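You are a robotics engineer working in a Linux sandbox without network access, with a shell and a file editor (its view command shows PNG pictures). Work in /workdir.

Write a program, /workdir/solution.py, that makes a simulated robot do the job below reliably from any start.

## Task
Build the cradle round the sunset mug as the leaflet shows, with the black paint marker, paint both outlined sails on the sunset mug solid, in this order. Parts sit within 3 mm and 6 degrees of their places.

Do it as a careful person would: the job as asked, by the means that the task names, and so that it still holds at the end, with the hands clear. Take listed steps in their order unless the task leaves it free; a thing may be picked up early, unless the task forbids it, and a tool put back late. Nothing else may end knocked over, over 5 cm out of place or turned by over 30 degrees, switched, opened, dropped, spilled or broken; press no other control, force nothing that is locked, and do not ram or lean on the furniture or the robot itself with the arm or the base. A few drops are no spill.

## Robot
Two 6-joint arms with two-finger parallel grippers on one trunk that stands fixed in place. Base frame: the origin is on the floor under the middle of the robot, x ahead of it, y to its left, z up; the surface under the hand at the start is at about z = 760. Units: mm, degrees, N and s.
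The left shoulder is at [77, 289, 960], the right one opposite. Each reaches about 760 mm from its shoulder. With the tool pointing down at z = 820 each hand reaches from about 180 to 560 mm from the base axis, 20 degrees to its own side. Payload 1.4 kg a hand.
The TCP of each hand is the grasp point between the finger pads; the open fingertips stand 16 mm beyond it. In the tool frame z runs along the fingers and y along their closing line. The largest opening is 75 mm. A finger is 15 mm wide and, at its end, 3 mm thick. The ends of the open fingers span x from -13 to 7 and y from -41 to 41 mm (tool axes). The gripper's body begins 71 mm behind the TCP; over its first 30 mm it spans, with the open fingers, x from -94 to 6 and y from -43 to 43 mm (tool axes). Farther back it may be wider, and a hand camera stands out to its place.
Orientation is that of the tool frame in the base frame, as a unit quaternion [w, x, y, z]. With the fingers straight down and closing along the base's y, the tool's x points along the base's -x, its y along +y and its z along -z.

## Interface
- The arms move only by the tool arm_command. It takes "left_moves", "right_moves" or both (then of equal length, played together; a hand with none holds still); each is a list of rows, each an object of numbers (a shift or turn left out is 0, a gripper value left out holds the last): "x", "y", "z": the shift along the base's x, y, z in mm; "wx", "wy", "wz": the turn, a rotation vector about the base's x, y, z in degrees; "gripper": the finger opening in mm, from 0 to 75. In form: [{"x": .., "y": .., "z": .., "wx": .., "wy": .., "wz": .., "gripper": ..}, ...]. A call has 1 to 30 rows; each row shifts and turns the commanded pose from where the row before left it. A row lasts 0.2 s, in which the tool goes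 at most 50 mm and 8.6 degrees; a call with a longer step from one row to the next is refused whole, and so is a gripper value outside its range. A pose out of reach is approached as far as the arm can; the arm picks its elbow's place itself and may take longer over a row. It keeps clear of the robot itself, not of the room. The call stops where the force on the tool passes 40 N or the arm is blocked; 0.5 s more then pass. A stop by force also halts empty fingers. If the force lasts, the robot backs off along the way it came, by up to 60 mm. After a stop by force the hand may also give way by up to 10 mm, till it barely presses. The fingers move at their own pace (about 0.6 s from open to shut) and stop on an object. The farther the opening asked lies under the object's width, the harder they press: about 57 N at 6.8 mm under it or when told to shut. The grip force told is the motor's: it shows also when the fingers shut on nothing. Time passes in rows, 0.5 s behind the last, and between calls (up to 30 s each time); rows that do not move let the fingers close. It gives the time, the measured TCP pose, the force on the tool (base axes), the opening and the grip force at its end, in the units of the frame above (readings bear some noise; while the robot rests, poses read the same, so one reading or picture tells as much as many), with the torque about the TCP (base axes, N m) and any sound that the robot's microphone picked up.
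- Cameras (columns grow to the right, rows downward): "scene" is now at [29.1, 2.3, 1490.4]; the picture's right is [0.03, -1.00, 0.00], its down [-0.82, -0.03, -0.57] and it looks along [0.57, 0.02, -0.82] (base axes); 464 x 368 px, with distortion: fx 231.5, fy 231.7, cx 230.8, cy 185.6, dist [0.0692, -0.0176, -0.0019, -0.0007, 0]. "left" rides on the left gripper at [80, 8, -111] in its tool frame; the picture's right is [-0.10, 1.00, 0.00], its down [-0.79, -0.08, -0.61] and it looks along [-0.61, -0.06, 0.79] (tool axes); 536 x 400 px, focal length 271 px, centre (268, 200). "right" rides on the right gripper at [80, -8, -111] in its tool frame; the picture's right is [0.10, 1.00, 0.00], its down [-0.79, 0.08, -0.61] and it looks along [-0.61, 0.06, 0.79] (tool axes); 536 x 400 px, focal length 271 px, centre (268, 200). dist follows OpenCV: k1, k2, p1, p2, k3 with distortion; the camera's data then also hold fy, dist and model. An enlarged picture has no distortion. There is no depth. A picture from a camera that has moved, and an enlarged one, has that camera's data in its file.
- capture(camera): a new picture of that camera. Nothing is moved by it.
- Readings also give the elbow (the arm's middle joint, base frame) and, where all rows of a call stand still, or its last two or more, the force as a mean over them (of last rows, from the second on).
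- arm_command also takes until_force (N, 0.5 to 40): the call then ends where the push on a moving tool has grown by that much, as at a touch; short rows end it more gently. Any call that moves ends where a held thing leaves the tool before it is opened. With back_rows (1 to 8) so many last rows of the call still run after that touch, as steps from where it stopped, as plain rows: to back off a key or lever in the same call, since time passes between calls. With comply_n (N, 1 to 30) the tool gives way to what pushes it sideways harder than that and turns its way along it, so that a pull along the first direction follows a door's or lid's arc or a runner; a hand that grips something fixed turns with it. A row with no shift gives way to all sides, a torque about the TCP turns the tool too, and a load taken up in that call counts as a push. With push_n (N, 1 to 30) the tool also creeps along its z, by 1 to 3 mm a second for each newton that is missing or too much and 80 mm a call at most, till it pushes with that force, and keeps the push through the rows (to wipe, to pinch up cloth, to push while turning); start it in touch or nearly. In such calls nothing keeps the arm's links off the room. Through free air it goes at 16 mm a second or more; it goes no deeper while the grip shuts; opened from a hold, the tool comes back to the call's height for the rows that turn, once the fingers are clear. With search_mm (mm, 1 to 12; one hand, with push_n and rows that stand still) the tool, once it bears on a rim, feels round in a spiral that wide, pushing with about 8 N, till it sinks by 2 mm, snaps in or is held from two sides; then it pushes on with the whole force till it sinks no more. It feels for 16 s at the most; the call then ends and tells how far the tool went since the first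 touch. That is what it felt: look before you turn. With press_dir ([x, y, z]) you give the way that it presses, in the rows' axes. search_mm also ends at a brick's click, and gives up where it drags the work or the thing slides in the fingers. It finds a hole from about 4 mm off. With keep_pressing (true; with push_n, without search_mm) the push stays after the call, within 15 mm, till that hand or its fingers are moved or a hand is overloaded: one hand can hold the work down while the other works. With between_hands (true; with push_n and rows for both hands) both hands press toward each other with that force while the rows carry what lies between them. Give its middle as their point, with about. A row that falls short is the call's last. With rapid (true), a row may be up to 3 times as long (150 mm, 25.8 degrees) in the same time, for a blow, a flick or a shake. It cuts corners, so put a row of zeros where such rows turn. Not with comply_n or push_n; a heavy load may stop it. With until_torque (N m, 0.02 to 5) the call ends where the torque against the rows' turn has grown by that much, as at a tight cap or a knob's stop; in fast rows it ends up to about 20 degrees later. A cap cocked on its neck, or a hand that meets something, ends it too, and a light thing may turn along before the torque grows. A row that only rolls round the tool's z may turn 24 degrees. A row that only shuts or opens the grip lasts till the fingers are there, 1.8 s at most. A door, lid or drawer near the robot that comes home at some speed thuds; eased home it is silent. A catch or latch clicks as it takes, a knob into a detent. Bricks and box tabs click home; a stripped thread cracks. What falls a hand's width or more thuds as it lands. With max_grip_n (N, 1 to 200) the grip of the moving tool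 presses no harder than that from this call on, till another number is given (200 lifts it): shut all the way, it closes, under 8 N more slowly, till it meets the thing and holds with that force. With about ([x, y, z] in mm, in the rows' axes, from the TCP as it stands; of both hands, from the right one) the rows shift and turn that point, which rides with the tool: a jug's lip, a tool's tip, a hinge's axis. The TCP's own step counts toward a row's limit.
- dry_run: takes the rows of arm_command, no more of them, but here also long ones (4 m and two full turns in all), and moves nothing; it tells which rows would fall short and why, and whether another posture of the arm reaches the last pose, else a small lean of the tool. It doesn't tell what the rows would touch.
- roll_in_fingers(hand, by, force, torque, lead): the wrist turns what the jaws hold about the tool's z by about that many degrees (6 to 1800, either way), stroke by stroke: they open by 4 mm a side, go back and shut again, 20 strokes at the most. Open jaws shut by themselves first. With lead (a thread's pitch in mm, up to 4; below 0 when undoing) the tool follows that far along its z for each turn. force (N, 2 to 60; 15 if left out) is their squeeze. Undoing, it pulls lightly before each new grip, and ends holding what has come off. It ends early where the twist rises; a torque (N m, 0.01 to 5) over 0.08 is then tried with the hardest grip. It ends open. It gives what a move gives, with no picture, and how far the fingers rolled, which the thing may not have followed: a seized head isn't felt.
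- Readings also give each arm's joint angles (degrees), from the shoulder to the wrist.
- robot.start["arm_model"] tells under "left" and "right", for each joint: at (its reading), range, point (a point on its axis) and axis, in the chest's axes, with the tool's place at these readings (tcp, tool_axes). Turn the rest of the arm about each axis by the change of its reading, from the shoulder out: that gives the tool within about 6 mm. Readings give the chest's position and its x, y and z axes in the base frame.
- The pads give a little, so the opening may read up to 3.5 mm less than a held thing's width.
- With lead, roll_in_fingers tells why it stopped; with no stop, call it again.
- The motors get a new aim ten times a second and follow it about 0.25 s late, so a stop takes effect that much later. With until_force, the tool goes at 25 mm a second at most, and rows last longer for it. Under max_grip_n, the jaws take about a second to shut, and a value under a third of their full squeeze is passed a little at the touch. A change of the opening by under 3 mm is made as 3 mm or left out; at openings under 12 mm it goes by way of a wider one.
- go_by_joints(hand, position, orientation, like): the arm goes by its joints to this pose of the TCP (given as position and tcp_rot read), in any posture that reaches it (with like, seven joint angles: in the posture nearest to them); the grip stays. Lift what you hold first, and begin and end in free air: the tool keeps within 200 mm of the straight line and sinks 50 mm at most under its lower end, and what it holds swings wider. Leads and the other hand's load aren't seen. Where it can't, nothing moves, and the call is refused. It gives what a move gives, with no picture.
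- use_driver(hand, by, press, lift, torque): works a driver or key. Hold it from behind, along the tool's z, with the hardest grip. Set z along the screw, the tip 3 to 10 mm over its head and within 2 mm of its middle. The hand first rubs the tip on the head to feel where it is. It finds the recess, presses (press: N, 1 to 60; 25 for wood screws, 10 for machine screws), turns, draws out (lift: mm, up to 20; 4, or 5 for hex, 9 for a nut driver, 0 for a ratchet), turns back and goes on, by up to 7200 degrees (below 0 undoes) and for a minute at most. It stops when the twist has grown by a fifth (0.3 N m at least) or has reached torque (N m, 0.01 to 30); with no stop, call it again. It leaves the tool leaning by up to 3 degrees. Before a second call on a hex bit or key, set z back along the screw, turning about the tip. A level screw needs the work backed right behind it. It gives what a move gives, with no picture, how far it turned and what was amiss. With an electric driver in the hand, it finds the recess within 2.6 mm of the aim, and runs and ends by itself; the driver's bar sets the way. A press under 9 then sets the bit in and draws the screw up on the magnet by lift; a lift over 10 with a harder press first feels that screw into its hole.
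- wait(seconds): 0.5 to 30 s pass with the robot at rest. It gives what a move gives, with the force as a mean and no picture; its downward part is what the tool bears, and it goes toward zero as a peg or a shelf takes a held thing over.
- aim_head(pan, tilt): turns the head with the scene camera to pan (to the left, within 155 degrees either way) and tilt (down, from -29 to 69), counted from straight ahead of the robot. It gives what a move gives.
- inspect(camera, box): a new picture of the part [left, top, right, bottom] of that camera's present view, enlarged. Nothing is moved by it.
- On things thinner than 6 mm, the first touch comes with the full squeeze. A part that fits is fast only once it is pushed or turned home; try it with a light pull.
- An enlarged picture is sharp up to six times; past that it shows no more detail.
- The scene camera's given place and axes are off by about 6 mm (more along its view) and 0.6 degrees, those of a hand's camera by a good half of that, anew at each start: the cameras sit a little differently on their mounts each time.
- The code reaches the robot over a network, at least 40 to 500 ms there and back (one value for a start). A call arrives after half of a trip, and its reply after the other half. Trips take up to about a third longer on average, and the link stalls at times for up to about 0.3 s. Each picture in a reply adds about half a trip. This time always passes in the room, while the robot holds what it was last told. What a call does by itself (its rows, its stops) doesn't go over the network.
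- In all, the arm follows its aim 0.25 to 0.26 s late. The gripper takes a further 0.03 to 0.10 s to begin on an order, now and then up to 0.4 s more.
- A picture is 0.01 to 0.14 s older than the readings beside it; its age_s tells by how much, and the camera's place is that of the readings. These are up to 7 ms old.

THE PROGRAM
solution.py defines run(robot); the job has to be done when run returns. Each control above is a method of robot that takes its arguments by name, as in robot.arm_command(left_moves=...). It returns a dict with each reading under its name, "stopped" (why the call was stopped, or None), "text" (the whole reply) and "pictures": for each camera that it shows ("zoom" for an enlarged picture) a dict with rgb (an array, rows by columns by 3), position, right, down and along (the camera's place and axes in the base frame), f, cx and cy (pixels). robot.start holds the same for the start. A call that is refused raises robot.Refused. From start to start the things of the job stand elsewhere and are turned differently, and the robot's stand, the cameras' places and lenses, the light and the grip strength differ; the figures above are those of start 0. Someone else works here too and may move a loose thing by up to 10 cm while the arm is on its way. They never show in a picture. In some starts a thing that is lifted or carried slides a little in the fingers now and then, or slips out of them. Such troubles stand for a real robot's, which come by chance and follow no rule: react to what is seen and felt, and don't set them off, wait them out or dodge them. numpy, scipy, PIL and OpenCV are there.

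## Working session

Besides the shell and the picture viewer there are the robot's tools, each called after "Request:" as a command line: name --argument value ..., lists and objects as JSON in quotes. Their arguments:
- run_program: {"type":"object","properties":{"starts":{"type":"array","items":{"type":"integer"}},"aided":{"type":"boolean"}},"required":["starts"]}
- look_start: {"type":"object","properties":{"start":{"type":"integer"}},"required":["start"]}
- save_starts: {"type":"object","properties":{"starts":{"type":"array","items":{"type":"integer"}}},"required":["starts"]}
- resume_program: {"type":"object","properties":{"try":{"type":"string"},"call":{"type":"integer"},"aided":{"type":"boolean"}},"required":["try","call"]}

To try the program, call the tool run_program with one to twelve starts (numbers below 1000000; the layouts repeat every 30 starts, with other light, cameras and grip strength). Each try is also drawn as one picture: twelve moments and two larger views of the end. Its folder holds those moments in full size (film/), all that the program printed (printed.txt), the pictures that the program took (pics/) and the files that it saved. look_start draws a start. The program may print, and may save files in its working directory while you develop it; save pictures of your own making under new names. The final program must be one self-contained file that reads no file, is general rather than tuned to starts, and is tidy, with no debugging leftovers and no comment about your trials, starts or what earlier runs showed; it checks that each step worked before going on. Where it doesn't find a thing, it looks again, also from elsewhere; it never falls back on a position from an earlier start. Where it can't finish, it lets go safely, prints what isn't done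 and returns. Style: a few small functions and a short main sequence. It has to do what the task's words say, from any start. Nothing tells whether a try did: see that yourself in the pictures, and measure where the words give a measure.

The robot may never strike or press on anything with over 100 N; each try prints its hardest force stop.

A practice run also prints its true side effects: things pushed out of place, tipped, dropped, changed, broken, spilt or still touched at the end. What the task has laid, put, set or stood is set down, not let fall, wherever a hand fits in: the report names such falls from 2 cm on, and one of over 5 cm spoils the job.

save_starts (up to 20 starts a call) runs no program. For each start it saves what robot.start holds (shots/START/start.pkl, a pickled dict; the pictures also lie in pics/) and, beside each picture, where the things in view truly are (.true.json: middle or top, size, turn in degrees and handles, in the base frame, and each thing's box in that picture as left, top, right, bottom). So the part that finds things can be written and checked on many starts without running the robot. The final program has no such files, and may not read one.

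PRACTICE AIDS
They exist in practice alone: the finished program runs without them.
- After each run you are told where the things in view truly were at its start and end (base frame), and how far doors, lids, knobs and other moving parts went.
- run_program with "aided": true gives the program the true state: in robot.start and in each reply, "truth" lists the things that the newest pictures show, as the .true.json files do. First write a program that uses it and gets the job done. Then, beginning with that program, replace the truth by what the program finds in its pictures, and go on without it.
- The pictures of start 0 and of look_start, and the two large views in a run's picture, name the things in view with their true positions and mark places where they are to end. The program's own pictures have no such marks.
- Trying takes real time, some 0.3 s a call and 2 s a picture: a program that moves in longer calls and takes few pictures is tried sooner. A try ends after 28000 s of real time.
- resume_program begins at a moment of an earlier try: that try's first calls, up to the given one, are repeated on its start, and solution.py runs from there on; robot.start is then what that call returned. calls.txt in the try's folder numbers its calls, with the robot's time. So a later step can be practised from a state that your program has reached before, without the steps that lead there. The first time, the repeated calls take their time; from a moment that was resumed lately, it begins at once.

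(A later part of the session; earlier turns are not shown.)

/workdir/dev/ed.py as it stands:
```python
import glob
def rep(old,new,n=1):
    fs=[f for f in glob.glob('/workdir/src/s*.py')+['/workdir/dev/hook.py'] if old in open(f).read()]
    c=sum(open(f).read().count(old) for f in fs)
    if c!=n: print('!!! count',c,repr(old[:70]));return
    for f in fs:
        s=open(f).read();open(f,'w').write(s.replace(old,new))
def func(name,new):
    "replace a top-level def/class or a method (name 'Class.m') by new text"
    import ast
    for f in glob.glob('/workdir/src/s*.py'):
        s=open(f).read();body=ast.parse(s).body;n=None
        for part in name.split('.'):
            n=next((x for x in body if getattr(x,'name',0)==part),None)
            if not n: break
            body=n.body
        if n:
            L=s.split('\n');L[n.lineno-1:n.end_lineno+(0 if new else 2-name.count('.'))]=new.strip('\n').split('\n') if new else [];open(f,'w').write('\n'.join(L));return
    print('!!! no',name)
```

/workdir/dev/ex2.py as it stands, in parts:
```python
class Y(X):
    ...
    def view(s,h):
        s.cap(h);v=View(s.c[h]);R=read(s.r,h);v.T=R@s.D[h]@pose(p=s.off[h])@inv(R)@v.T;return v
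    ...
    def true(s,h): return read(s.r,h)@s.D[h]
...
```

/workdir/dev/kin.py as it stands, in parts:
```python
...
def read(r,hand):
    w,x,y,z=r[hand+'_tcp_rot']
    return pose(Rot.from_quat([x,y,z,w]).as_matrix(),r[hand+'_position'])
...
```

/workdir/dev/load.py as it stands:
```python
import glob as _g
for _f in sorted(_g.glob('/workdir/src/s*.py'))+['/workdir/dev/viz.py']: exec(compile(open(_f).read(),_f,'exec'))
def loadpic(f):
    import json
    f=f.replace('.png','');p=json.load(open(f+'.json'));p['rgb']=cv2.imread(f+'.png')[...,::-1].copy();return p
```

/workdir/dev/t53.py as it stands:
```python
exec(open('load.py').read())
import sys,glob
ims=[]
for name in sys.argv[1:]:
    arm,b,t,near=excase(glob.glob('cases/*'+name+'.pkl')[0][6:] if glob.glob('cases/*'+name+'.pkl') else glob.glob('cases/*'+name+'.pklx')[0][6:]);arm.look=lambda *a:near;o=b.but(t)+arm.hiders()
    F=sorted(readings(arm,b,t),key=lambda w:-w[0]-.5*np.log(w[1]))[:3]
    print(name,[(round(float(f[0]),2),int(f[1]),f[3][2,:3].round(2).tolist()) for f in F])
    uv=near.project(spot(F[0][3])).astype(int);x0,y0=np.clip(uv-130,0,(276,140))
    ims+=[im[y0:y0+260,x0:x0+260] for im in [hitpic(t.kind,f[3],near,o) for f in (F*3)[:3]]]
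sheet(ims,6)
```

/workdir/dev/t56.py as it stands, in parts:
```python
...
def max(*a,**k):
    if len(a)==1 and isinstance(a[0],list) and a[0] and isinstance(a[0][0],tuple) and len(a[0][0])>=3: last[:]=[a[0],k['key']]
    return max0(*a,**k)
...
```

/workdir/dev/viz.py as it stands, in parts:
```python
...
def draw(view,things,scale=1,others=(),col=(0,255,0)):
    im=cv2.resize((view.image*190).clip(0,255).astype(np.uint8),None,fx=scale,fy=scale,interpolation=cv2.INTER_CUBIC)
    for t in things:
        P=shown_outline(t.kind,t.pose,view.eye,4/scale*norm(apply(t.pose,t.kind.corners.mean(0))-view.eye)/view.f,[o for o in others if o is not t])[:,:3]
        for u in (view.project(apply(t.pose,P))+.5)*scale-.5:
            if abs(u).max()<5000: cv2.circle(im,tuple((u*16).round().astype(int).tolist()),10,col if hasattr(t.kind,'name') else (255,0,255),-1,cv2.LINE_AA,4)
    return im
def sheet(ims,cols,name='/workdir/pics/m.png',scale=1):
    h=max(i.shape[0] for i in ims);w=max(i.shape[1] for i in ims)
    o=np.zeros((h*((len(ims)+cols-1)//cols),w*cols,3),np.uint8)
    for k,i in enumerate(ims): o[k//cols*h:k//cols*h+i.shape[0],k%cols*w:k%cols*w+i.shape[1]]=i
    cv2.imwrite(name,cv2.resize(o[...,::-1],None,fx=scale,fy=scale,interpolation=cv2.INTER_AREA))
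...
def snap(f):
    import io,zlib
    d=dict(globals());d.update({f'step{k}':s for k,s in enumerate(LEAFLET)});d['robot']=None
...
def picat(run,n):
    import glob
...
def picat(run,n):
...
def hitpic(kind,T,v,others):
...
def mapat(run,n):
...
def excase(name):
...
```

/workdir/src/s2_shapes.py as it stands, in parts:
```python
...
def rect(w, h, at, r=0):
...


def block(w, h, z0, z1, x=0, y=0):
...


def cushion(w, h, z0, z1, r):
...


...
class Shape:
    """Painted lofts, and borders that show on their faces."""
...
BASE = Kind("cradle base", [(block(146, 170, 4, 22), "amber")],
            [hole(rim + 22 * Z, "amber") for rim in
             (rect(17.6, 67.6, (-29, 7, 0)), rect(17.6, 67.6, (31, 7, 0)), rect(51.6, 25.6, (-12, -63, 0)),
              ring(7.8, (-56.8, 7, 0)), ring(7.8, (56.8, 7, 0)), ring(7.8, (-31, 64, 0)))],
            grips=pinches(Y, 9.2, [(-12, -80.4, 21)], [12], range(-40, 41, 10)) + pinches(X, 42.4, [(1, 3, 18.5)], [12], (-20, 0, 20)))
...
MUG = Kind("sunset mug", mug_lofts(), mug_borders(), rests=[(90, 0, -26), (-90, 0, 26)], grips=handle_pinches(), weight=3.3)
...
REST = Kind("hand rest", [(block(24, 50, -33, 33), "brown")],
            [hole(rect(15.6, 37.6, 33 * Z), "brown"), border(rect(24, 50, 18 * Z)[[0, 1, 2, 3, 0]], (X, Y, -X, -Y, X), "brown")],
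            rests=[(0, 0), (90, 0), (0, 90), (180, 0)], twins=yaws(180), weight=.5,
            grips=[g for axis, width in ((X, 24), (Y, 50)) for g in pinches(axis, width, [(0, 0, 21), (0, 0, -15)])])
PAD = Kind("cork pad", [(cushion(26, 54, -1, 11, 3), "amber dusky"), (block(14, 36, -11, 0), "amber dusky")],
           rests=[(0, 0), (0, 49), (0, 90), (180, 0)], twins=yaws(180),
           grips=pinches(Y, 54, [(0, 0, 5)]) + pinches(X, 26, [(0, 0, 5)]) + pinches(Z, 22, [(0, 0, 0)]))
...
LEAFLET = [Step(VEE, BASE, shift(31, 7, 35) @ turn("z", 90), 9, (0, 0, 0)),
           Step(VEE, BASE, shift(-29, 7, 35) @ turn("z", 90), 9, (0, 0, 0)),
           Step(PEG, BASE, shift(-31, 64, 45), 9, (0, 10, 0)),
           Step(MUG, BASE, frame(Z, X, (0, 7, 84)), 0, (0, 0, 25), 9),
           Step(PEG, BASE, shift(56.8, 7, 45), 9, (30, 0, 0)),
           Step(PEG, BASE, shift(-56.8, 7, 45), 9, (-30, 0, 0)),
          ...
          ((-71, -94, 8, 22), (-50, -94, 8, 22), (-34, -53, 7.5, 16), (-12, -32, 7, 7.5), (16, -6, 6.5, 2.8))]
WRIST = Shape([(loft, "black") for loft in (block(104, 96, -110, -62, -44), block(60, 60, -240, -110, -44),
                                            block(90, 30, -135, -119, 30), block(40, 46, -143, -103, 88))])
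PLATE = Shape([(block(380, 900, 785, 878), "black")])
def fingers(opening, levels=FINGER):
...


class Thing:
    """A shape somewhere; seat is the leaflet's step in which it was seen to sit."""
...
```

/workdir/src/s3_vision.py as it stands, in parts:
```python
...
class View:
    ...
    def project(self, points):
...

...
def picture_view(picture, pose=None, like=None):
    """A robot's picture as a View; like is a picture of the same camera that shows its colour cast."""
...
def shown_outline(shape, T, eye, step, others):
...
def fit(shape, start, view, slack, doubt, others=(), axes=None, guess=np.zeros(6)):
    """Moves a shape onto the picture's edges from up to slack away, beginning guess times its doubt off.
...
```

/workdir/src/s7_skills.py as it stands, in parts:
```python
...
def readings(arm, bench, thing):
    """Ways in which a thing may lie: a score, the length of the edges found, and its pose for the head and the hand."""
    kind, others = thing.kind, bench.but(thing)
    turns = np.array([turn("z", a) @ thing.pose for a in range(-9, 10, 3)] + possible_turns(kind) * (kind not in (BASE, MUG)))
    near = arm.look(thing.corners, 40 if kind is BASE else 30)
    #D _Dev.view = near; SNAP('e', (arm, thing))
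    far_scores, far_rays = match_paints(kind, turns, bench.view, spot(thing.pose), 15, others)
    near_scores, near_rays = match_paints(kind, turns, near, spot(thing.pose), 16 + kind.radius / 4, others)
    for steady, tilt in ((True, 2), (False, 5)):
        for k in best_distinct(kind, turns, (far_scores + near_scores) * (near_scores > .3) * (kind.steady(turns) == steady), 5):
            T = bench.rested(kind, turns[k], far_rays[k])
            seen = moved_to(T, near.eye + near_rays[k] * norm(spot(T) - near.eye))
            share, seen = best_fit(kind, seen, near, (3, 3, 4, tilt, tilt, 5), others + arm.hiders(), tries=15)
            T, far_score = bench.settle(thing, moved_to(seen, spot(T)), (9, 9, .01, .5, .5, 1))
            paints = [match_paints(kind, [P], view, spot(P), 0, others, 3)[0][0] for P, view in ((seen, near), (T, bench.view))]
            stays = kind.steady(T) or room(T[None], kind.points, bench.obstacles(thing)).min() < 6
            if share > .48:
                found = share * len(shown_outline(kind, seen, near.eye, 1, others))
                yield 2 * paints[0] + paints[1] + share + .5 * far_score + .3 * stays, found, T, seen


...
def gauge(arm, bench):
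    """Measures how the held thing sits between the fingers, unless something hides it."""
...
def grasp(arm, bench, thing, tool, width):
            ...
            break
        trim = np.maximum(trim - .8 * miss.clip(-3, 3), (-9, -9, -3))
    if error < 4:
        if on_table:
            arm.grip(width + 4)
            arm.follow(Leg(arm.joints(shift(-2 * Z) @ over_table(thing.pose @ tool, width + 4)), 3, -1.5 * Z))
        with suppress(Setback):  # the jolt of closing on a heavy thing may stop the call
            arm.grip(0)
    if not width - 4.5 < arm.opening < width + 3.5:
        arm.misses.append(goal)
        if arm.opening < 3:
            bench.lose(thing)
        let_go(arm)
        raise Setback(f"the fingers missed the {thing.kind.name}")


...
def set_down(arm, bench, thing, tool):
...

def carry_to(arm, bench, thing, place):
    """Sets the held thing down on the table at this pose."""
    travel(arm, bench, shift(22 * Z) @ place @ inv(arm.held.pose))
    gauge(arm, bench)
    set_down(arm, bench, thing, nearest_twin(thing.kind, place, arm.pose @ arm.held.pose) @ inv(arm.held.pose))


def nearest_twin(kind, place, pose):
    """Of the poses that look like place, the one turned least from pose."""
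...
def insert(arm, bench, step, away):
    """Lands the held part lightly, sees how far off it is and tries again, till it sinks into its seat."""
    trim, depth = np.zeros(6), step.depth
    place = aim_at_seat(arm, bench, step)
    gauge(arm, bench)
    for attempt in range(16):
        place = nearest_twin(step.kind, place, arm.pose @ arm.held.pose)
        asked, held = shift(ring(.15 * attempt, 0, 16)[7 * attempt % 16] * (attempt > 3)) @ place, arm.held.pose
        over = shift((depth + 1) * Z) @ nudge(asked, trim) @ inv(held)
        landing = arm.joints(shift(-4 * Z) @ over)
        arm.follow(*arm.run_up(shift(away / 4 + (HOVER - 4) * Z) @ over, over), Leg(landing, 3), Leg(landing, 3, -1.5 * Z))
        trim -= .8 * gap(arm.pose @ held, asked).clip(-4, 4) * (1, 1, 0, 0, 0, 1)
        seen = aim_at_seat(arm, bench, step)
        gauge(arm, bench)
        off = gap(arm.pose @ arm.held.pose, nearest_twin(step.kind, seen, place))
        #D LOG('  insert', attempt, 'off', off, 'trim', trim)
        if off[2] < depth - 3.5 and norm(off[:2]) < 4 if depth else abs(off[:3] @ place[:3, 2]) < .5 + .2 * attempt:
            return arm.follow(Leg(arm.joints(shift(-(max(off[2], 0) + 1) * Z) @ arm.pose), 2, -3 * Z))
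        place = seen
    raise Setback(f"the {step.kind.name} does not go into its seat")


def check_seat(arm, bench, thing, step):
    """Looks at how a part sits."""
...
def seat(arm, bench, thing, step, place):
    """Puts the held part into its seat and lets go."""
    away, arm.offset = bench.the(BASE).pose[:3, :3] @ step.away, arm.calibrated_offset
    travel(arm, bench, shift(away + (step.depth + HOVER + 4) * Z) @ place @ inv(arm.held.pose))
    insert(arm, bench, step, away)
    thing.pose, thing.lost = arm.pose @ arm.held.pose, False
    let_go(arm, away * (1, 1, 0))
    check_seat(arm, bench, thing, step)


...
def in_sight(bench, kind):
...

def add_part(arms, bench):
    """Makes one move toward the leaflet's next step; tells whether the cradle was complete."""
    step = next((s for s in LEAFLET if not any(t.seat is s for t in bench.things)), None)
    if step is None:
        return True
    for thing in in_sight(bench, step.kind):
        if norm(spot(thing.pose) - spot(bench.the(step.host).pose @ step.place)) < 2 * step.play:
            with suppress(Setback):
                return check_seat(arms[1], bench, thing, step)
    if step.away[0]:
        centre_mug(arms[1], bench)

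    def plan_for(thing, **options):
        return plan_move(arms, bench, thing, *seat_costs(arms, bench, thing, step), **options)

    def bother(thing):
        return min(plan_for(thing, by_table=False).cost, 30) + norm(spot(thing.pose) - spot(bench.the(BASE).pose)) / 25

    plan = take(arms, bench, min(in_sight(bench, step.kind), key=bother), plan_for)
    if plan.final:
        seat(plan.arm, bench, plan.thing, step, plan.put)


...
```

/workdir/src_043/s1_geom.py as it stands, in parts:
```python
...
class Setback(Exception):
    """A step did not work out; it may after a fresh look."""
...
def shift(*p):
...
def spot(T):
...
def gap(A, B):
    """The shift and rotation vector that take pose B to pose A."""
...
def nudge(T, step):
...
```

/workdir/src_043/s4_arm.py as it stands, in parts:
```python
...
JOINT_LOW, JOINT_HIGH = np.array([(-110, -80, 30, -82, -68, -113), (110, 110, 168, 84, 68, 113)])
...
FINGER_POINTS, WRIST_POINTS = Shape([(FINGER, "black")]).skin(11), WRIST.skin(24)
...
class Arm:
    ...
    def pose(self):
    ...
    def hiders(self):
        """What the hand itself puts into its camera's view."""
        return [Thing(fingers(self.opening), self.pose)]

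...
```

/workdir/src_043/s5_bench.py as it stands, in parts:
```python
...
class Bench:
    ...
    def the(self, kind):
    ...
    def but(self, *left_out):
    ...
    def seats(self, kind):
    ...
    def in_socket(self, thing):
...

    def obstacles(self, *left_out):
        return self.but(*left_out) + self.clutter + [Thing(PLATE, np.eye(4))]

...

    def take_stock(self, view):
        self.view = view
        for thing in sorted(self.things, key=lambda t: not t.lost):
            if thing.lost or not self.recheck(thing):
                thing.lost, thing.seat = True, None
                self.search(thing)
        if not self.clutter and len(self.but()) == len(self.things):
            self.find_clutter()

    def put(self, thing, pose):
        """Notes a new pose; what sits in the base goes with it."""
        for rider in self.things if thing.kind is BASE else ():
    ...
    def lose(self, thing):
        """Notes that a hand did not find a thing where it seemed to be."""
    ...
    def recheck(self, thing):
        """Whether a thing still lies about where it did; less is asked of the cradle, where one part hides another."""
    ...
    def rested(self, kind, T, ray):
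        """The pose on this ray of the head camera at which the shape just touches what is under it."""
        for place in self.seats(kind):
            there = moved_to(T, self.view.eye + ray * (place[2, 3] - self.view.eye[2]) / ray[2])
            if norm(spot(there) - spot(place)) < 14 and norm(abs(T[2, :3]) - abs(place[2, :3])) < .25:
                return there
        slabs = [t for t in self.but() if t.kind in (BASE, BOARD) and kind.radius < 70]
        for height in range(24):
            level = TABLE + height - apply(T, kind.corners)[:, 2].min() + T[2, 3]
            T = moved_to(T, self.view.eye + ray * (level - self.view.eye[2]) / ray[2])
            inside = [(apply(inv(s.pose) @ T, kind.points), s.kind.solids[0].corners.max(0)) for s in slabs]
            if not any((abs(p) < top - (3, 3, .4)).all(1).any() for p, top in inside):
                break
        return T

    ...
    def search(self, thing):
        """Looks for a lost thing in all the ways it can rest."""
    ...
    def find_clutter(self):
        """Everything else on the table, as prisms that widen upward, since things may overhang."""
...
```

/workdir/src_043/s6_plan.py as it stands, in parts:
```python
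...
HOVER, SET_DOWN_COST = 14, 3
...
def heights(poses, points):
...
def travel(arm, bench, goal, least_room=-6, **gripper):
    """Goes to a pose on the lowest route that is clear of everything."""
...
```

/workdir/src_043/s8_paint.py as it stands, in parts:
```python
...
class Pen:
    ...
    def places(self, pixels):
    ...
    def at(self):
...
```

View /workdir/pics/m.png

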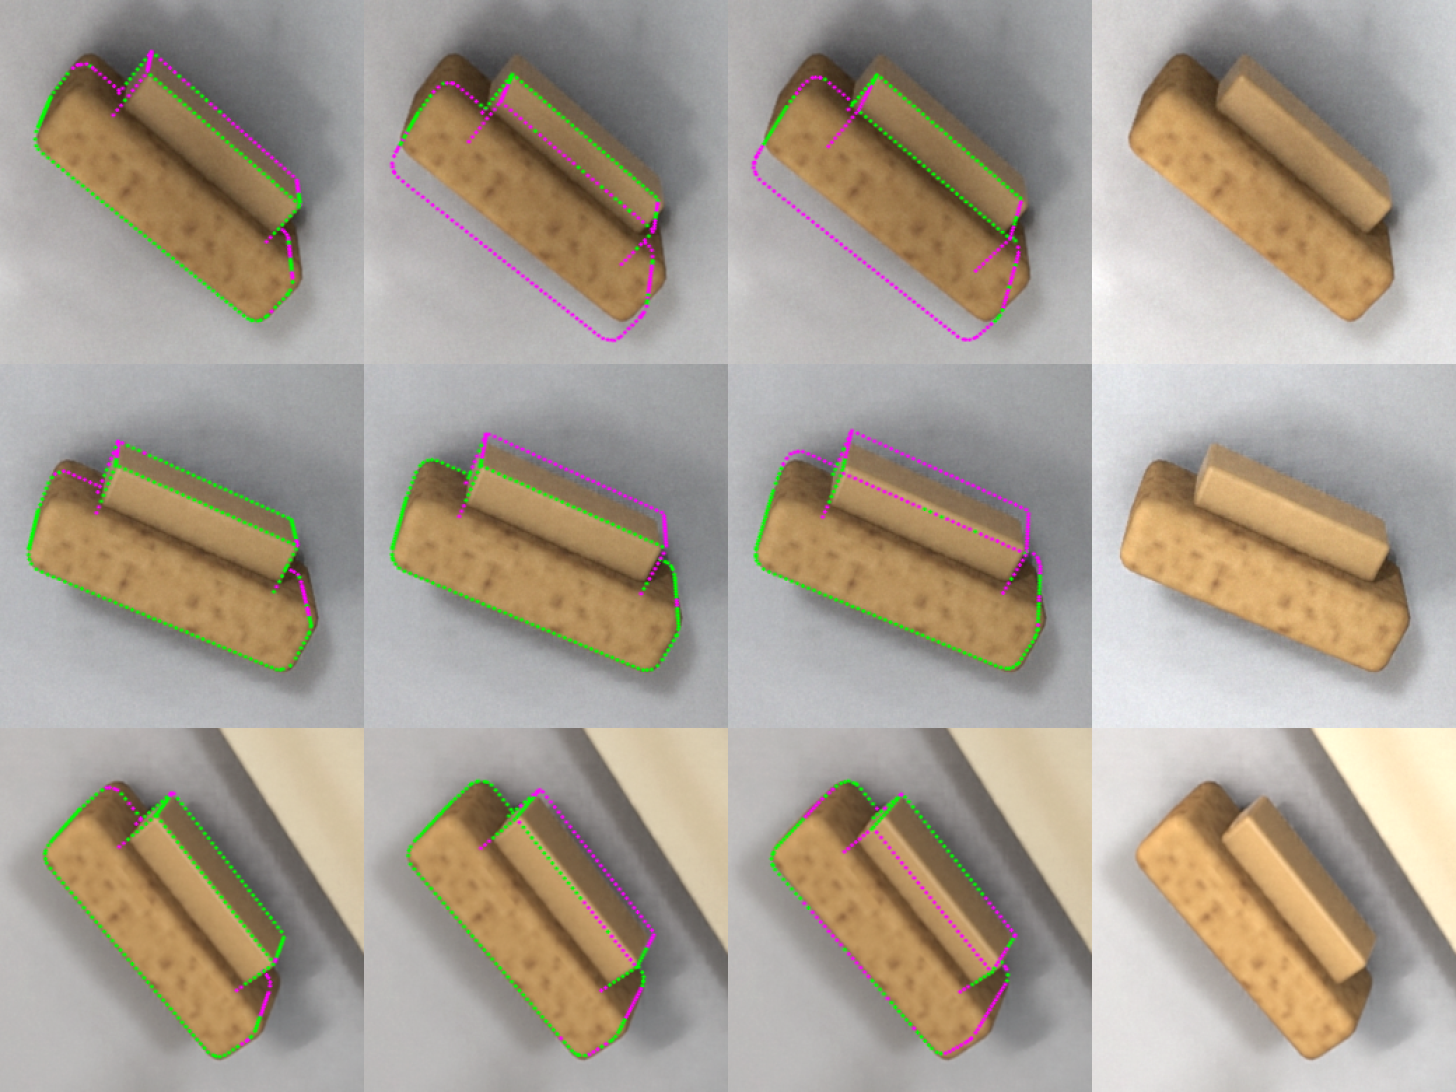

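```bash
cd /workdir/dev; cat > t58.py <<'E'
exec(open('load.py').read())
C=[]
for name in ('035_start1_501 040_start31_546 040_start31_572 040_start46_631 040_start46_661 043_start34_741 043_start59_534 035_start3_559 043_start53_657 040_start46_689').split():
    arm,b,t,near=excase(name+'.pkl');arm.look=lambda *a:near
    C.append((max(readings(arm,b,t),key=lambda w:w[0]+.5*np.log(w[1]))[3],near))
def mk(p): return Shape([(cushion(p[0],p[1],p[2],11,p[3]),'amber dusky'),([rect(p[4],p[5],(0,0,p[8])),rect(p[6],p[7],(0,0,-2))],'amber dusky')])
def score(p,show=False):
    S=mk(p);r=[];ims=[]
    for T,v in C:
        P,h=max((fit(S,T,v,s,(3,3,4,2,2,2)) for s in (1.2,2.2)),key=lambda f:f[1].mean());r.append(h.mean())
        if show: uv=v.project(spot(T)).astype(int);x0,y0=np.clip(uv-130,0,(276,140));ims.append(hitpic(S,P,v,[])[y0:y0+260,x0:x0+260]);print(P[2,:3])
    if show: sheet(ims,5,scale=1.2)
    return np.mean(r)
print(score([26,54,-1,3,14,36,14,36,-11]))
p=np.array([26,54,-3,3,12,36,12,36,-11.]);best=score(p);print(best)
for step in (1,.5,.5):
    for k in (2,3,4,5,6,7,8):
        for d in (step,-step):
            q=p.copy();q[k]+=d;s=score(q)
            if s>best: p,best=q,s;break
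    print(p,best)
score(p,True)
E
time python t58.py
```

```text
0.8023208663189839
0.932133908477031
[ 26.  54.  -3.   3.  13.  36.  12.  36. -11.] 0.9339610110276402
[ 26.   54.   -3.    2.5  12.5  36.   12.   36.  -11. ] 0.942152923068649
[ 26.   54.   -3.    2.5  12.5  36.   12.   36.  -11. ] 0.942152923068649
[-1.   -0.01 -0.03]
[-1.    0.03 -0.02]
[-1.   -0.01 -0.03]
[-0.75  0.03  0.66]
[-0.75 -0.    0.66]
[-1.    0.01 -0.02]
[-1.    0.01 -0.02]
[0.03 0.01 1.  ]
[-0.05  0.    1.  ]
[-0.05  0.02  1.  ]
real	0m54.161s
user	0m54.042s
sys	0m0.304s
```

```bash
cd /workdir/dev; cat > /tmp/e.py <<'E'
from ed import *
rep('[(cushion(26, 54, -1, 11, 3), "amber dusky"), (block(14, 36, -11, 0), "amber dusky")]','[(cushion(26, 54, -3, 11, 2.6), "amber dusky"), (block(12.4, 36, -11, -2), "amber dusky")]')
E
PYTHONPATH=. python /tmp/e.py; python t56.py new $(cat cache/pads) | sed 's/up \[.*\]//; s/offrest //; s/score //; s/margin //' | paste - - ; python t53.py 19_421 53_630 34_774 43_441
```

```text
035/19_421 pad  z776 18.0 7.00 0.26 old 6 4.4s	035/19_445 pad  z771 1.1 7.19 0.28 old 5 4.2s
035/1_501 pad  z773 1.7 7.03 0.90 old 13 4.4s	035/1_683 pad  z772 5.2 7.11 0.25 old 10 4.2s
035/3_559 pad  z771 1.6 7.04 0.52 old 3 4.4s	035/3_585 pad  z772 7.8 6.98 0.10 old 4 5.4s
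040/31_546 pad  z774 1.7 6.99 1.18 old 15 4.4s	040/31_572 pad  z773 2.0 7.04 0.78 old 18 4.4s
040/31_602 pad  z772 2.8 7.28 0.67 old 9 4.0s	040/39_509 pad  z771 2.3 7.16 0.28 old 6 5.1s
040/43_441 pad  z782 6.1 7.01 0.31 old 9 4.1s	040/43_469 pad  z771 2.8 7.10 0.25 old 6 4.2s
040/46_631 pad  z772 1.8 7.16 1.25 old 6 4.5s	040/46_661 pad  z772 0.2 7.11 0.68 old 2 4.3s
040/46_689 pad  z772 3.0 7.16 0.28 old 7 4.5s	043/34_741 pad  z773 1.4 7.22 0.83 old 25 4.2s
043/34_774 pad  z774 1.6 6.76 0.20 old 14 4.7s	043/34_806 pad  z772 6.8 7.06 0.25 old 41 3.9s
043/53_630 pad  z771 0.2 7.15 0.27 old 11 4.2s	043/53_657 pad  z771 3.0 7.13 0.27 old 7 4.7s
043/59_534 pad  z773 1.5 7.13 0.75 old 2 4.0s	043/59_564 pad  z772 3.9 7.09 0.21 old 10 3.6s
043/59_601 pad  z772 6.9 7.01 0.07 old 5 4.1s	043/34_899. pad  z794 3.1 5.03 5.03  4.7s
19_421 [(4.43, 170, [-0.01, 0.31, 0.95]), (4.38, 158, [-0.08, 0.29, 0.95]), (4.31, 161, [-0.01, -0.24, 0.97])]
53_630 [(4.58, 171, [-0.0, 0.0, 1.0]), (4.39, 185, [-0.14, -0.01, 0.99]), (4.18, 218, [0.02, 0.01, -1.0])]
34_774 [(4.1, 205, [-1.0, -0.02, -0.02]), (3.94, 188, [-0.98, -0.03, 0.22]), (3.6, 165, [-0.91, 0.05, 0.42])]
43_441 [(4.37, 196, [-0.1, 0.01, 0.99]), (4.39, 167, [-0.08, 0.01, 1.0]), (4.16, 158, [-0.95, 0.02, 0.32])]
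```

```bash
cd /workdir/dev; cat > /tmp/e.py <<'E'
from ed import *
rep('cushion(26, 54, -3, 11, 2.6)','cushion(26, 54, -3, 11, 2.8)')
rep('((True, 2), (False, 5))','((True, 2 if kind in (BASE, MUG) else 1), (False, 5))')
E
PYTHONPATH=. python /tmp/e.py; python t56.py new $(cat cache/pads) | sed 's/up \[.*\]//; s/offrest //; s/score //; s/margin //' | paste - - ; python - <<'E'
import json,glob
for s in (8,19,21,22,23,26,10,13):
    f=glob.glob(f'/workdir/shots/{s}/**/*scene.true.json',recursive=True)
    if not f: print('none');continue
    d=json.load(open(f[0]));d=d if isinstance(d,list) else d.get('things',d)
    print(s,[{k:v for k,v in t.items() if k not in('box','name')} for t in d if 'pad' in str(t)])
E
```

```text
035/19_421 pad  z776 17.7 7.03 0.29 old 5 4.9s	035/19_445 pad  z771 0.4 7.21 0.31 old 4 4.9s
035/1_501 pad  z773 1.7 7.01 0.81 old 14 4.1s	035/1_683 pad  z772 2.5 7.08 0.23 old 7 5.9s
035/3_559 pad  z771 2.1 6.98 0.44 old 3 5.1s	035/3_585 pad  z772 4.9 7.00 0.10 old 5 6.2s
040/31_546 pad  z774 1.4 7.00 1.45 old 15 5.1s	040/31_572 pad  z773 1.9 7.03 0.64 old 18 5.4s
040/31_602 pad  z772 2.2 7.27 0.68 old 8 4.7s	040/39_509 pad  z771 1.0 7.16 0.30 old 5 6.2s
040/43_441 pad  z782 5.6 7.01 0.25 old 8 5.6s	040/43_469 pad  z771 1.2 7.12 0.27 old 5 6.0s
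040/46_631 pad  z772 1.6 7.17 1.16 old 6 6.2s	040/46_661 pad  z772 0.4 7.11 0.70 old 2 5.8s
040/46_689 pad  z771 1.5 7.18 0.32 old 6 6.1s	043/34_741 pad  z773 1.4 7.25 0.70 old 25 5.1s
043/34_774 pad  z774 1.6 6.77 0.20 old 14 5.9s	043/34_806 pad  z772 1.4 7.11 0.30 old 47 4.4s
043/53_630 pad  z771 0.7 7.15 0.27 old 11 4.5s	043/53_657 pad  z771 1.4 7.14 0.31 old 5 5.8s
043/59_534 pad  z773 1.5 7.18 0.81 old 2 4.7s	043/59_564 pad  z772 1.7 7.09 0.23 old 7 5.2s
043/59_601 pad  z772 6.1 6.99 0.04 old 6 5.4s	043/34_899. pad  z793 0.9 5.02 5.02  5.3s
8 [{'centre': [384.0, 292.0, 772.0], 'size': [26.0, 54.0, 22.0], 'yaw': -14.0, 'tilt': 7, 'foot_top_z': [759.0, 784.0]}]
19 [{'centre': [381.0, 279.0, 776.0], 'size': [26.0, 54.0, 22.0], 'yaw': 96.0, 'tilt': 18, 'foot_top_z': [757.0, 795.0]}]
21 [{'centre': [504.0, 251.0, 777.0], 'size': [26.0, 54.0, 22.0], 'yaw': -82.0, 'tilt': 25, 'foot_top_z': [756.0, 798.0]}]
22 [{'centre': [407.0, 322.0, 772.0], 'size': [26.0, 54.0, 22.0], 'yaw': -15.0, 'tilt': 8, 'foot_top_z': [759.0, 785.0]}]
23 [{'centre': [395.0, 305.0, 772.0], 'size': [26.0, 54.0, 22.0], 'yaw': -45.0, 'tilt': 7, 'foot_top_z': [759.0, 784.0]}]
26 [{'centre': [487.0, 250.0, 778.0], 'size': [26.0, 54.0, 22.0], 'yaw': -153.0, 'tilt': 33, 'foot_top_z': [753.0, 803.0]}]
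10 [{'centre': [401.0, 332.0, 781.0], 'size': [26.0, 54.0, 22.0], 'yaw': 164.0, 'tilt': 0, 'foot_top_z': [770.0, 792.0]}]
13 [{'centre': [391.0, 298.0, 781.0], 'size': [26.0, 54.0, 22.0], 'yaw': 4.0, 'tilt': 0, 'foot_top_z': [770.0, 792.0]}]
```

```bash
cd /workdir/dev; ./c 043_start34 900 935 '' 150; ls ../runs/043_start34/v09[0-3]*; ./v 3 0.9 43/34:909board,912board,931board
```

```text
907 survey lost: [] base [396.2 -286.8 86.9]
909 refit board 0.73 440 [-4.2 -3.6 -8.6 1 0 -0.8]
909 examined pad [0 0 0 1 0 -0.8] off [13.4 -8.8 6.7] zero [-0.2 0.1 -0.1 2.8 1.9 4.4]
909 PICK pad left 10.93 w 26 gc 1.1 False [497.2 323.1 781 ] tilt 1.00 at [0 0 18]
912 refit board 0.89 387 [-1.3 4.5 -2.7 1.4 -1.4 -0.7]
913 miss [0.9 -2.4 -0.8] over 0.00 F [-0.8, 0.2, 1.7]
914 miss [0.3 0.1 -0.3] over 0.00 F [-0.1, 0.0, 3.3]
918 !! fingers missed the cork pad
926 survey lost: [] base [396.2 -286.7 86.8]
928 refit board 0.71 411 [-4 -3.7 -8.5 1 -0.1 -0.8]
928 examined pad [0 0 0 1 -0.1 -0.8] off [13.3 -13 6.6] zero [-0.2 0.1 -0.1 2.8 1.9 4.4]
928 PICK pad left 11.06 w 54 gc 1.1 False [497.2 319.4 781 ] tilt 1.02 at [0 0 18]
931 !! ware board is not seen where it should be
931 refit board 0.38 389 [-0.9 -0.7 5.4 0 0.5 -0.2]
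../runs/043_start34/v0907_map.jpg
../runs/043_start34/v0909_board.jpg
../runs/043_start34/v0912_board.jpg
../runs/043_start34/v0926_map.jpg
../runs/043_start34/v0928_board.jpg
../runs/043_start34/v0931_board.jpg
```

View /workdir/pics/m.png

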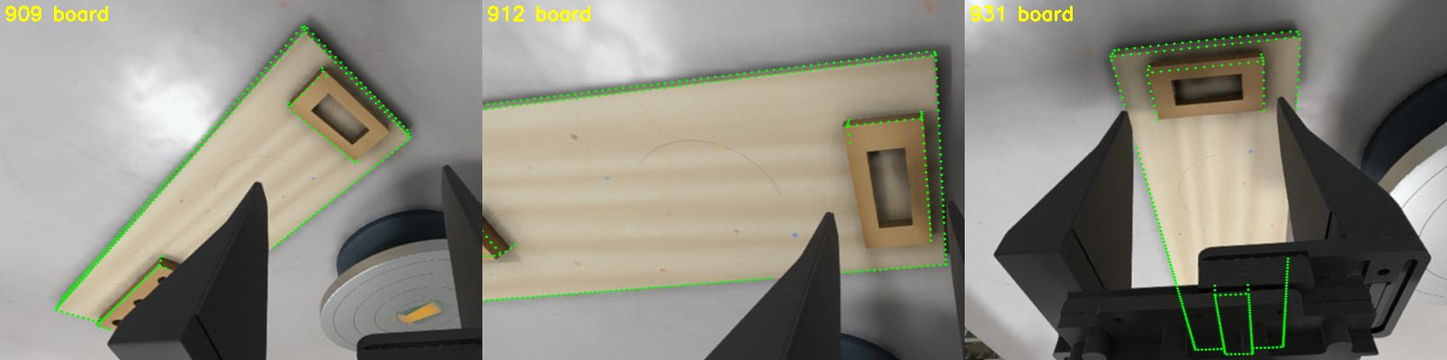

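```bash
cd /workdir/dev; grep -h -B1 ' drag' ../runs/04*/log.txt | grep grasped | awk '{print $4}' | sort -n | tr '\n' ' '; cat > /tmp/e.py <<'E'
from ed import *
rep('''WRIST = Shape([(loft, "black") for loft in (block(104, 96, -110, -62, -44), block(60, 60, -240, -110, -44),
                                            block(90, 30, -135, -119, 30), block(40, 46, -143, -103, 88))])''',
'''PALM = Shape([(block(100, 86, -110, -66, -44), "black")])
WRIST = Shape([(loft, "black") for loft in (block(104, 96, -110, -62, -44), block(60, 60, -240, -110, -44),
                                            block(90, 30, -135, -119, 30), block(40, 46, -143, -103, 88))])''')
rep('return [Thing(fingers(self.opening), self.pose)]','return [Thing(fingers(self.opening), self.pose), Thing(PALM, self.pose)]')
func('Bench.take_stock','''    def take_stock(self, view):
        """Searches for what is no longer where it was. A seated part in doubt is left for a hand to look at."""
        self.view = view
        for thing in sorted(self.things, key=lambda t: not t.lost):
            if not (thing.lost or self.under_mug(thing) or self.recheck(thing)):
                thing.lost, thing.seat = not thing.seat, None
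            if thing.lost:
                self.search(thing)
        if not self.clutter and len(self.but()) == len(self.things):
            self.find_clutter()
''')
rep('''    def obstacles(self, *left_out):''','''    def under_mug(self, thing):
        return any(thing.seat is step for step in LEAFLET[:3]) and norm(spot(self.the(MUG).pose - self.seats(MUG)[0])) < 20

    def obstacles(self, *left_out):''')
rep('if norm(spot(there) - spot(place)) < 14 and norm(abs(T[2, :3]) - abs(place[2, :3])) < .25:','if norm(spot(there - place)) < 16 and (kind is PAD or norm(abs(T[2, :3]) - abs(place[2, :3])) < .25):')
rep('if not width - 4.5 < arm.opening < width + 3.5:','if not width - 4.5 < arm.opening < width + 1.3:')
rep('''        if arm.opening < 3:
            bench.lose(thing)''','''        if arm.opening < 3 or bench.in_socket(thing):
            bench.lose(thing)''')
rep('''def carry_to(arm, bench, thing, place):
    """Sets the held thing down on the table at this pose."""
    travel(arm, bench, shift(22 * Z) @ place @ inv(arm.held.pose))
    gauge(arm, bench)
    set_down(arm, bench, thing, nearest_twin(thing.kind, place, arm.pose @ arm.held.pose) @ inv(arm.held.pose))
''','''def tool_for(arm, place):
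    """The tool's pose that puts the held thing at place."""
    tool = place @ inv(arm.held.pose)
    joints = arm.joints(tool)
    if abs(joints - joints.clip(JOINT_LOW, JOINT_HIGH)).max() > 3 or heights(tool[None], WRIST_POINTS).min() < -3:
        raise Setback(f"the {arm.held.kind.name} sits askew in the fingers")
    return tool


def carry_to(arm, bench, thing, place):
    """Sets the held thing down on the table at this pose."""
    travel(arm, bench, tool_for(arm, shift(22 * Z) @ place))
    gauge(arm, bench)
    set_down(arm, bench, thing, tool_for(arm, nearest_twin(thing.kind, place, arm.pose @ arm.held.pose)))
''')
rep('travel(arm, bench, shift(away + (step.depth + HOVER + 4) * Z) @ place @ inv(arm.held.pose))','travel(arm, bench, tool_for(arm, shift(away + (step.depth + HOVER + 4) * Z) @ place))')
rep('over = shift((depth + 1) * Z) @ nudge(asked, trim) @ inv(held)','over = tool_for(arm, shift((depth + 1) * Z) @ nudge(asked, trim))')
rep('''def add_part(arms, bench):
    """Makes one move toward the leaflet's next step; tells whether the cradle was complete."""
    step = next((s for s in LEAFLET if not any(t.seat is s for t in bench.things)), None)
    if step is None:
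        return True
    for thing in in_sight(bench, step.kind):
        if norm(spot(thing.pose) - spot(bench.the(step.host).pose @ step.place)) < 2 * step.play:
            with suppress(Setback):
                return check_seat(arms[1], bench, thing, step)
''','''def next_step(arm, bench):
    """The leaflet's first step that is not done. Looks at parts that only seem to be in their places."""
    for step in LEAFLET:
        place = bench.the(step.host).pose @ step.place
        for thing in bench.but():
            if thing.kind is step.kind and not thing.seat and norm(spot(thing.pose - place)) < 2 * step.play:
                with suppress(Setback):
                    check_seat(arm, bench, thing, step)
        if not any(thing.seat is step for thing in bench.things):
            return step


def add_part(arms, bench):
    """Makes one move toward the leaflet's next step; tells whether the cradle was complete."""
    step = next_step(arms[1], bench)
    if step is None:
        return True
''')
E
PYTHONPATH=. python /tmp/e.py; python t56.py new 34_879 34_889 34_899;  python t53.py 34_879 34_889 34_899
```

```text
9.00 9.00 9.00 9.00 9.00 9.00 9.10 9.10 9.10 9.20 9.20 9.20 9.20 9.20 9.20 9.20 9.20 9.30 42.50 42.60 42.60 42.60 42.70 42.70 42.80 42.80 043_start34_879.pklx the cork pad is not where it was
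043/34_889. pad up [-0.94  0.05 -0.34] z842 offrest 20.2 score 4.52 margin 0.13  6.4s
043/34_899. pad up [-0.02  0.    1.  ] z793 offrest 0.9 score 5.02 margin 5.02  5.2s
34_879 []Traceback (most recent call last):
  File "/workdir/dev/t53.py", line 8, in <module>
    uv=near.project(spot(F[0][3])).astype(int);x0,y0=np.clip(uv-130,0,(276,140))
                         ~^^^
IndexError: list index out of range
```

```bash
cd /workdir/dev; cat > t57.py <<'E'
exec(open('load.py').read())
ims=[]
for n in (879,889,899):
    arm,b,t,near=excase(f'043_start34_{n}.pklx');print(spot(t.pose),t.pose[2,:3],spot(b.seats(PAD)[0]))
    u=b.view.project(spot(b.seats(PAD)[0])).astype(int)
    ims+=[draw(near,[t]),draw(b.view,[t],3)[u[1]*3-200:u[1]*3+200,u[0]*3-250:u[0]*3+250]]
sheet(ims[::2]+ims[1::2],3,scale=.9)
E
python t57.py
```

```text
[ 512.03 -347.84  772.93] [-0.64  0.    0.77] [ 458.31 -300.99  841.98]
[ 511.57 -339.61  772.5 ] [-0.75 -0.    0.66] [ 458.31 -301.    841.98]
[ 447.05 -225.92  793.  ] [ 0. -0.  1.] [ 458.23 -301.33  841.98]
```

View /workdir/pics/m.png

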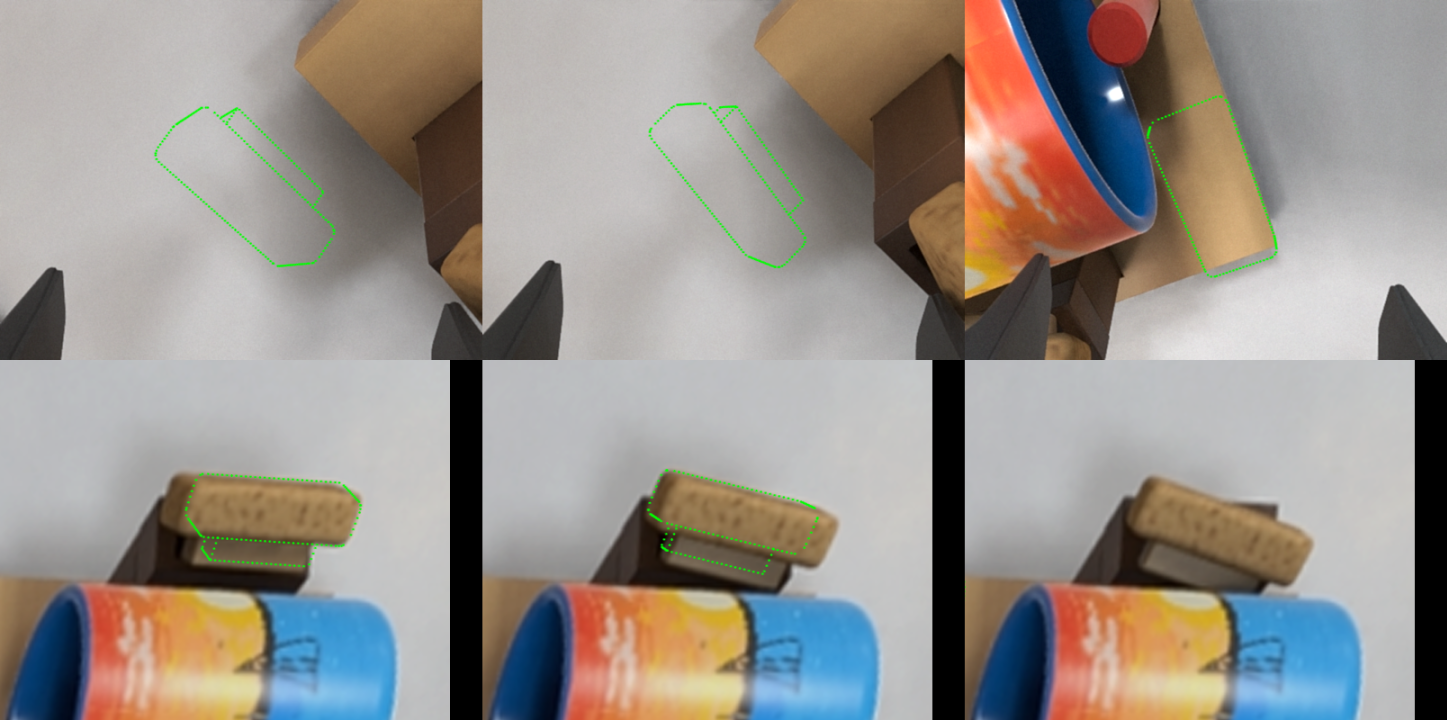

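```bash
cd /workdir/dev; cat > t59.py <<'E'
# all examine moments of a run, with the present code
exec(open('load.py').read())
import sys,glob,collections
D=collections.defaultdict(list)
for f in sorted(glob.glob(f'../runs/{sys.argv[1]}/snap*e.pkl')):
    run=f.split('/')[-2];n=int(f[-9:-5]);arms,b,c,(arm,t)=snap(f)
    if t.kind in (PAD,REST) and n%3 or run=='043_start56' and n>270: continue
    b.view=mapat(run,n);near=picture_view(picat(run,n),arm.pose@arm.camera,arm.lens);arm.look=lambda *a:near;t0=time.time()
    F=sorted(readings(arm,b,t),key=lambda w:-w[0]-.5*np.log(w[1]))
    ang=lambda A,B:norm(gap(nearest_twin(t.kind,A,B),B)[3:])
    D[t.kind.name].append(f'{run[-2:]}/{n}:'+(f'{F[0][0]:.1f},{ang(F[0][3],t.pose):.0f}°' if F else '-'))
for k,v in D.items(): print(k,*v)
E
(python t59.py '043_start[35][43]' > /tmp/a.txt &  python t59.py '043_start5[69]' > /tmp/b.txt; wait); cat /tmp/a.txt /tmp/b.txt
```

```text
cradle base 34/13:4.1,6° 34/18:4.4,3° 34/51:4.4,0° 34/74:4.4,0° 34/95:4.3,0° 34/116:4.3,0° 53/14:4.1,3° 53/20:4.5,1° 53/51:4.2,0° 53/71:4.5,0° 53/92:4.1,0°
black paint marker 34/22:4.4,1° 53/24:4.4,1° 53/700:4.3,1°
vee block 34/137:4.2,2° 34/165:4.0,1° 34/199:4.2,2° 34/227:4.0,1° 53/115:4.1,1° 53/143:4.0,1° 53/177:4.1,1° 53/206:4.0,1°
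stop peg 34/275:4.3,1° 34/422:4.2,1° 34/450:4.5,1° 34/490:4.2,1° 34/518:4.5,1° 53/241:4.3,1° 53/317:4.3,1° 53/356:4.3,0°
sunset mug 34/307:3.7,1° 34/335:3.3,0° 53/274:3.4,1°
hand rest 34/555:4.4,2° 34/639:4.2,1° 53/393:4.5,2° 53/456:4.4,1° 53/573:4.4,1°
cork pad 34/741:4.5,1° 34/774:4.1,90° 34/879:- 53/630:4.6,2° 53/657:4.6,1°
cradle base 56/13:4.2,2° 56/17:4.4,3° 56/49:4.5,0° 56/70:4.5,0° 56/93:4.5,0° 59/13:4.1,3° 59/18:4.3,4° 59/49:4.3,0° 59/71:4.2,0° 59/92:4.1,0°
black paint marker 56/21:4.3,1° 59/21:4.4,1° 59/643:4.3,1°
vee block 56/117:4.1,1° 56/158:4.1,1° 56/263:- 59/114:4.0,2° 59/140:4.0,0° 59/175:3.9,2° 59/201:3.9,1°
stop peg 56/193:3.9,0° 59/235:4.2,1° 59/362:4.2,2° 59/403:4.3,1° 59/432:4.4,2°
sunset mug 56/226:3.4,1° 59/270:3.7,1° 59/299:3.3,1°
hand rest 59/471:4.3,1° 59/498:4.3,2°
cork pad 59/534:4.4,2° 59/564:4.5,47°
```

```bash
cd /workdir/dev; cat > /tmp/e.py <<'E'
from ed import *
rep('''            if share > .48:
                found = share * len(shown_outline(kind, seen, near.eye, 1, others))
                yield 2 * paints[0] + paints[1] + share + .5 * far_score + .3 * stays, found, T, seen
''','''            score = 2 * paints[0] + paints[1] + share + .5 * far_score + .3 * stays
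            if share > .48 and score > 2.8:
                yield score, share * len(shown_outline(kind, seen, near.eye, 1, others)), T, seen
''')
E
PYTHONPATH=. python /tmp/e.py; cat t43.py; ls ../runs/043_start59/v*chart* ../runs/043_start53/v*chart*; ./v 3 0.75 43/59:777chart,1032chart,1173chart,1572chart,1697chart,1736chart
```

```text
from load import *
import pickle,glob,sys
ims=[]
for a in sys.argv[2:]:
    r,c0,c1=a.split(':'); r='%03d_start%s'%(int(r.split('/')[0]),r.split('/')[1]); c0,c1=int(c0),int(c1)
    rec=pickle.load(open(f'../runs/{r}/rec.pkl','rb'))
    im=cv2.imread(f'../runs/{r}/v{c1:04d}_chart.jpg'); last=None
    for r in rec:
        if not c0<r['call']<c1: continue
        n=r['nib']; p=(np.array([n[2],41*np.arctan2(n[0],n[1])])-CHART)*20
        p=tuple(p.astype(int).tolist())
        if r['down']:
            cv2.circle(im,p,2 if last else 5,(255,255,255),-1)
            if last: cv2.line(im,last,p,(255,255,255),1)
            last=p
        else: last=None; cv2.circle(im,p,2,(0,0,255),-1)
    ims.append(im)
n=int(sys.argv[1]); ims+=[0*ims[0]]*(-len(ims)%n)
cv2.imwrite('../pics/m.png',np.vstack([np.hstack(ims[k:k+n]) for k in range(0,len(ims),n)]))
../runs/043_start53/v0719_chart.jpg
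../runs/043_start53/v0814_chart.jpg
../runs/043_start53/v1115_chart.jpg
../runs/043_start53/v1248_chart.jpg
../runs/043_start53/v1293_chart.jpg
../runs/043_start53/v1424_chart.jpg
../runs/043_start59/v0662_chart.jpg
../runs/043_start59/v0777_chart.jpg
../runs/043_start59/v1032_chart.jpg
../runs/043_start59/v1173_chart.jpg
../runs/043_start59/v1572_chart.jpg
../runs/043_start59/v1697_chart.jpg
../runs/043_start59/v1736_chart.jpg
```

```bash
cd /workdir/dev; python t43.py 2 43/59:662:777 43/59:777:1032 43/59:1032:1173 43/59:1173:1572
```

```text
(no output)
```

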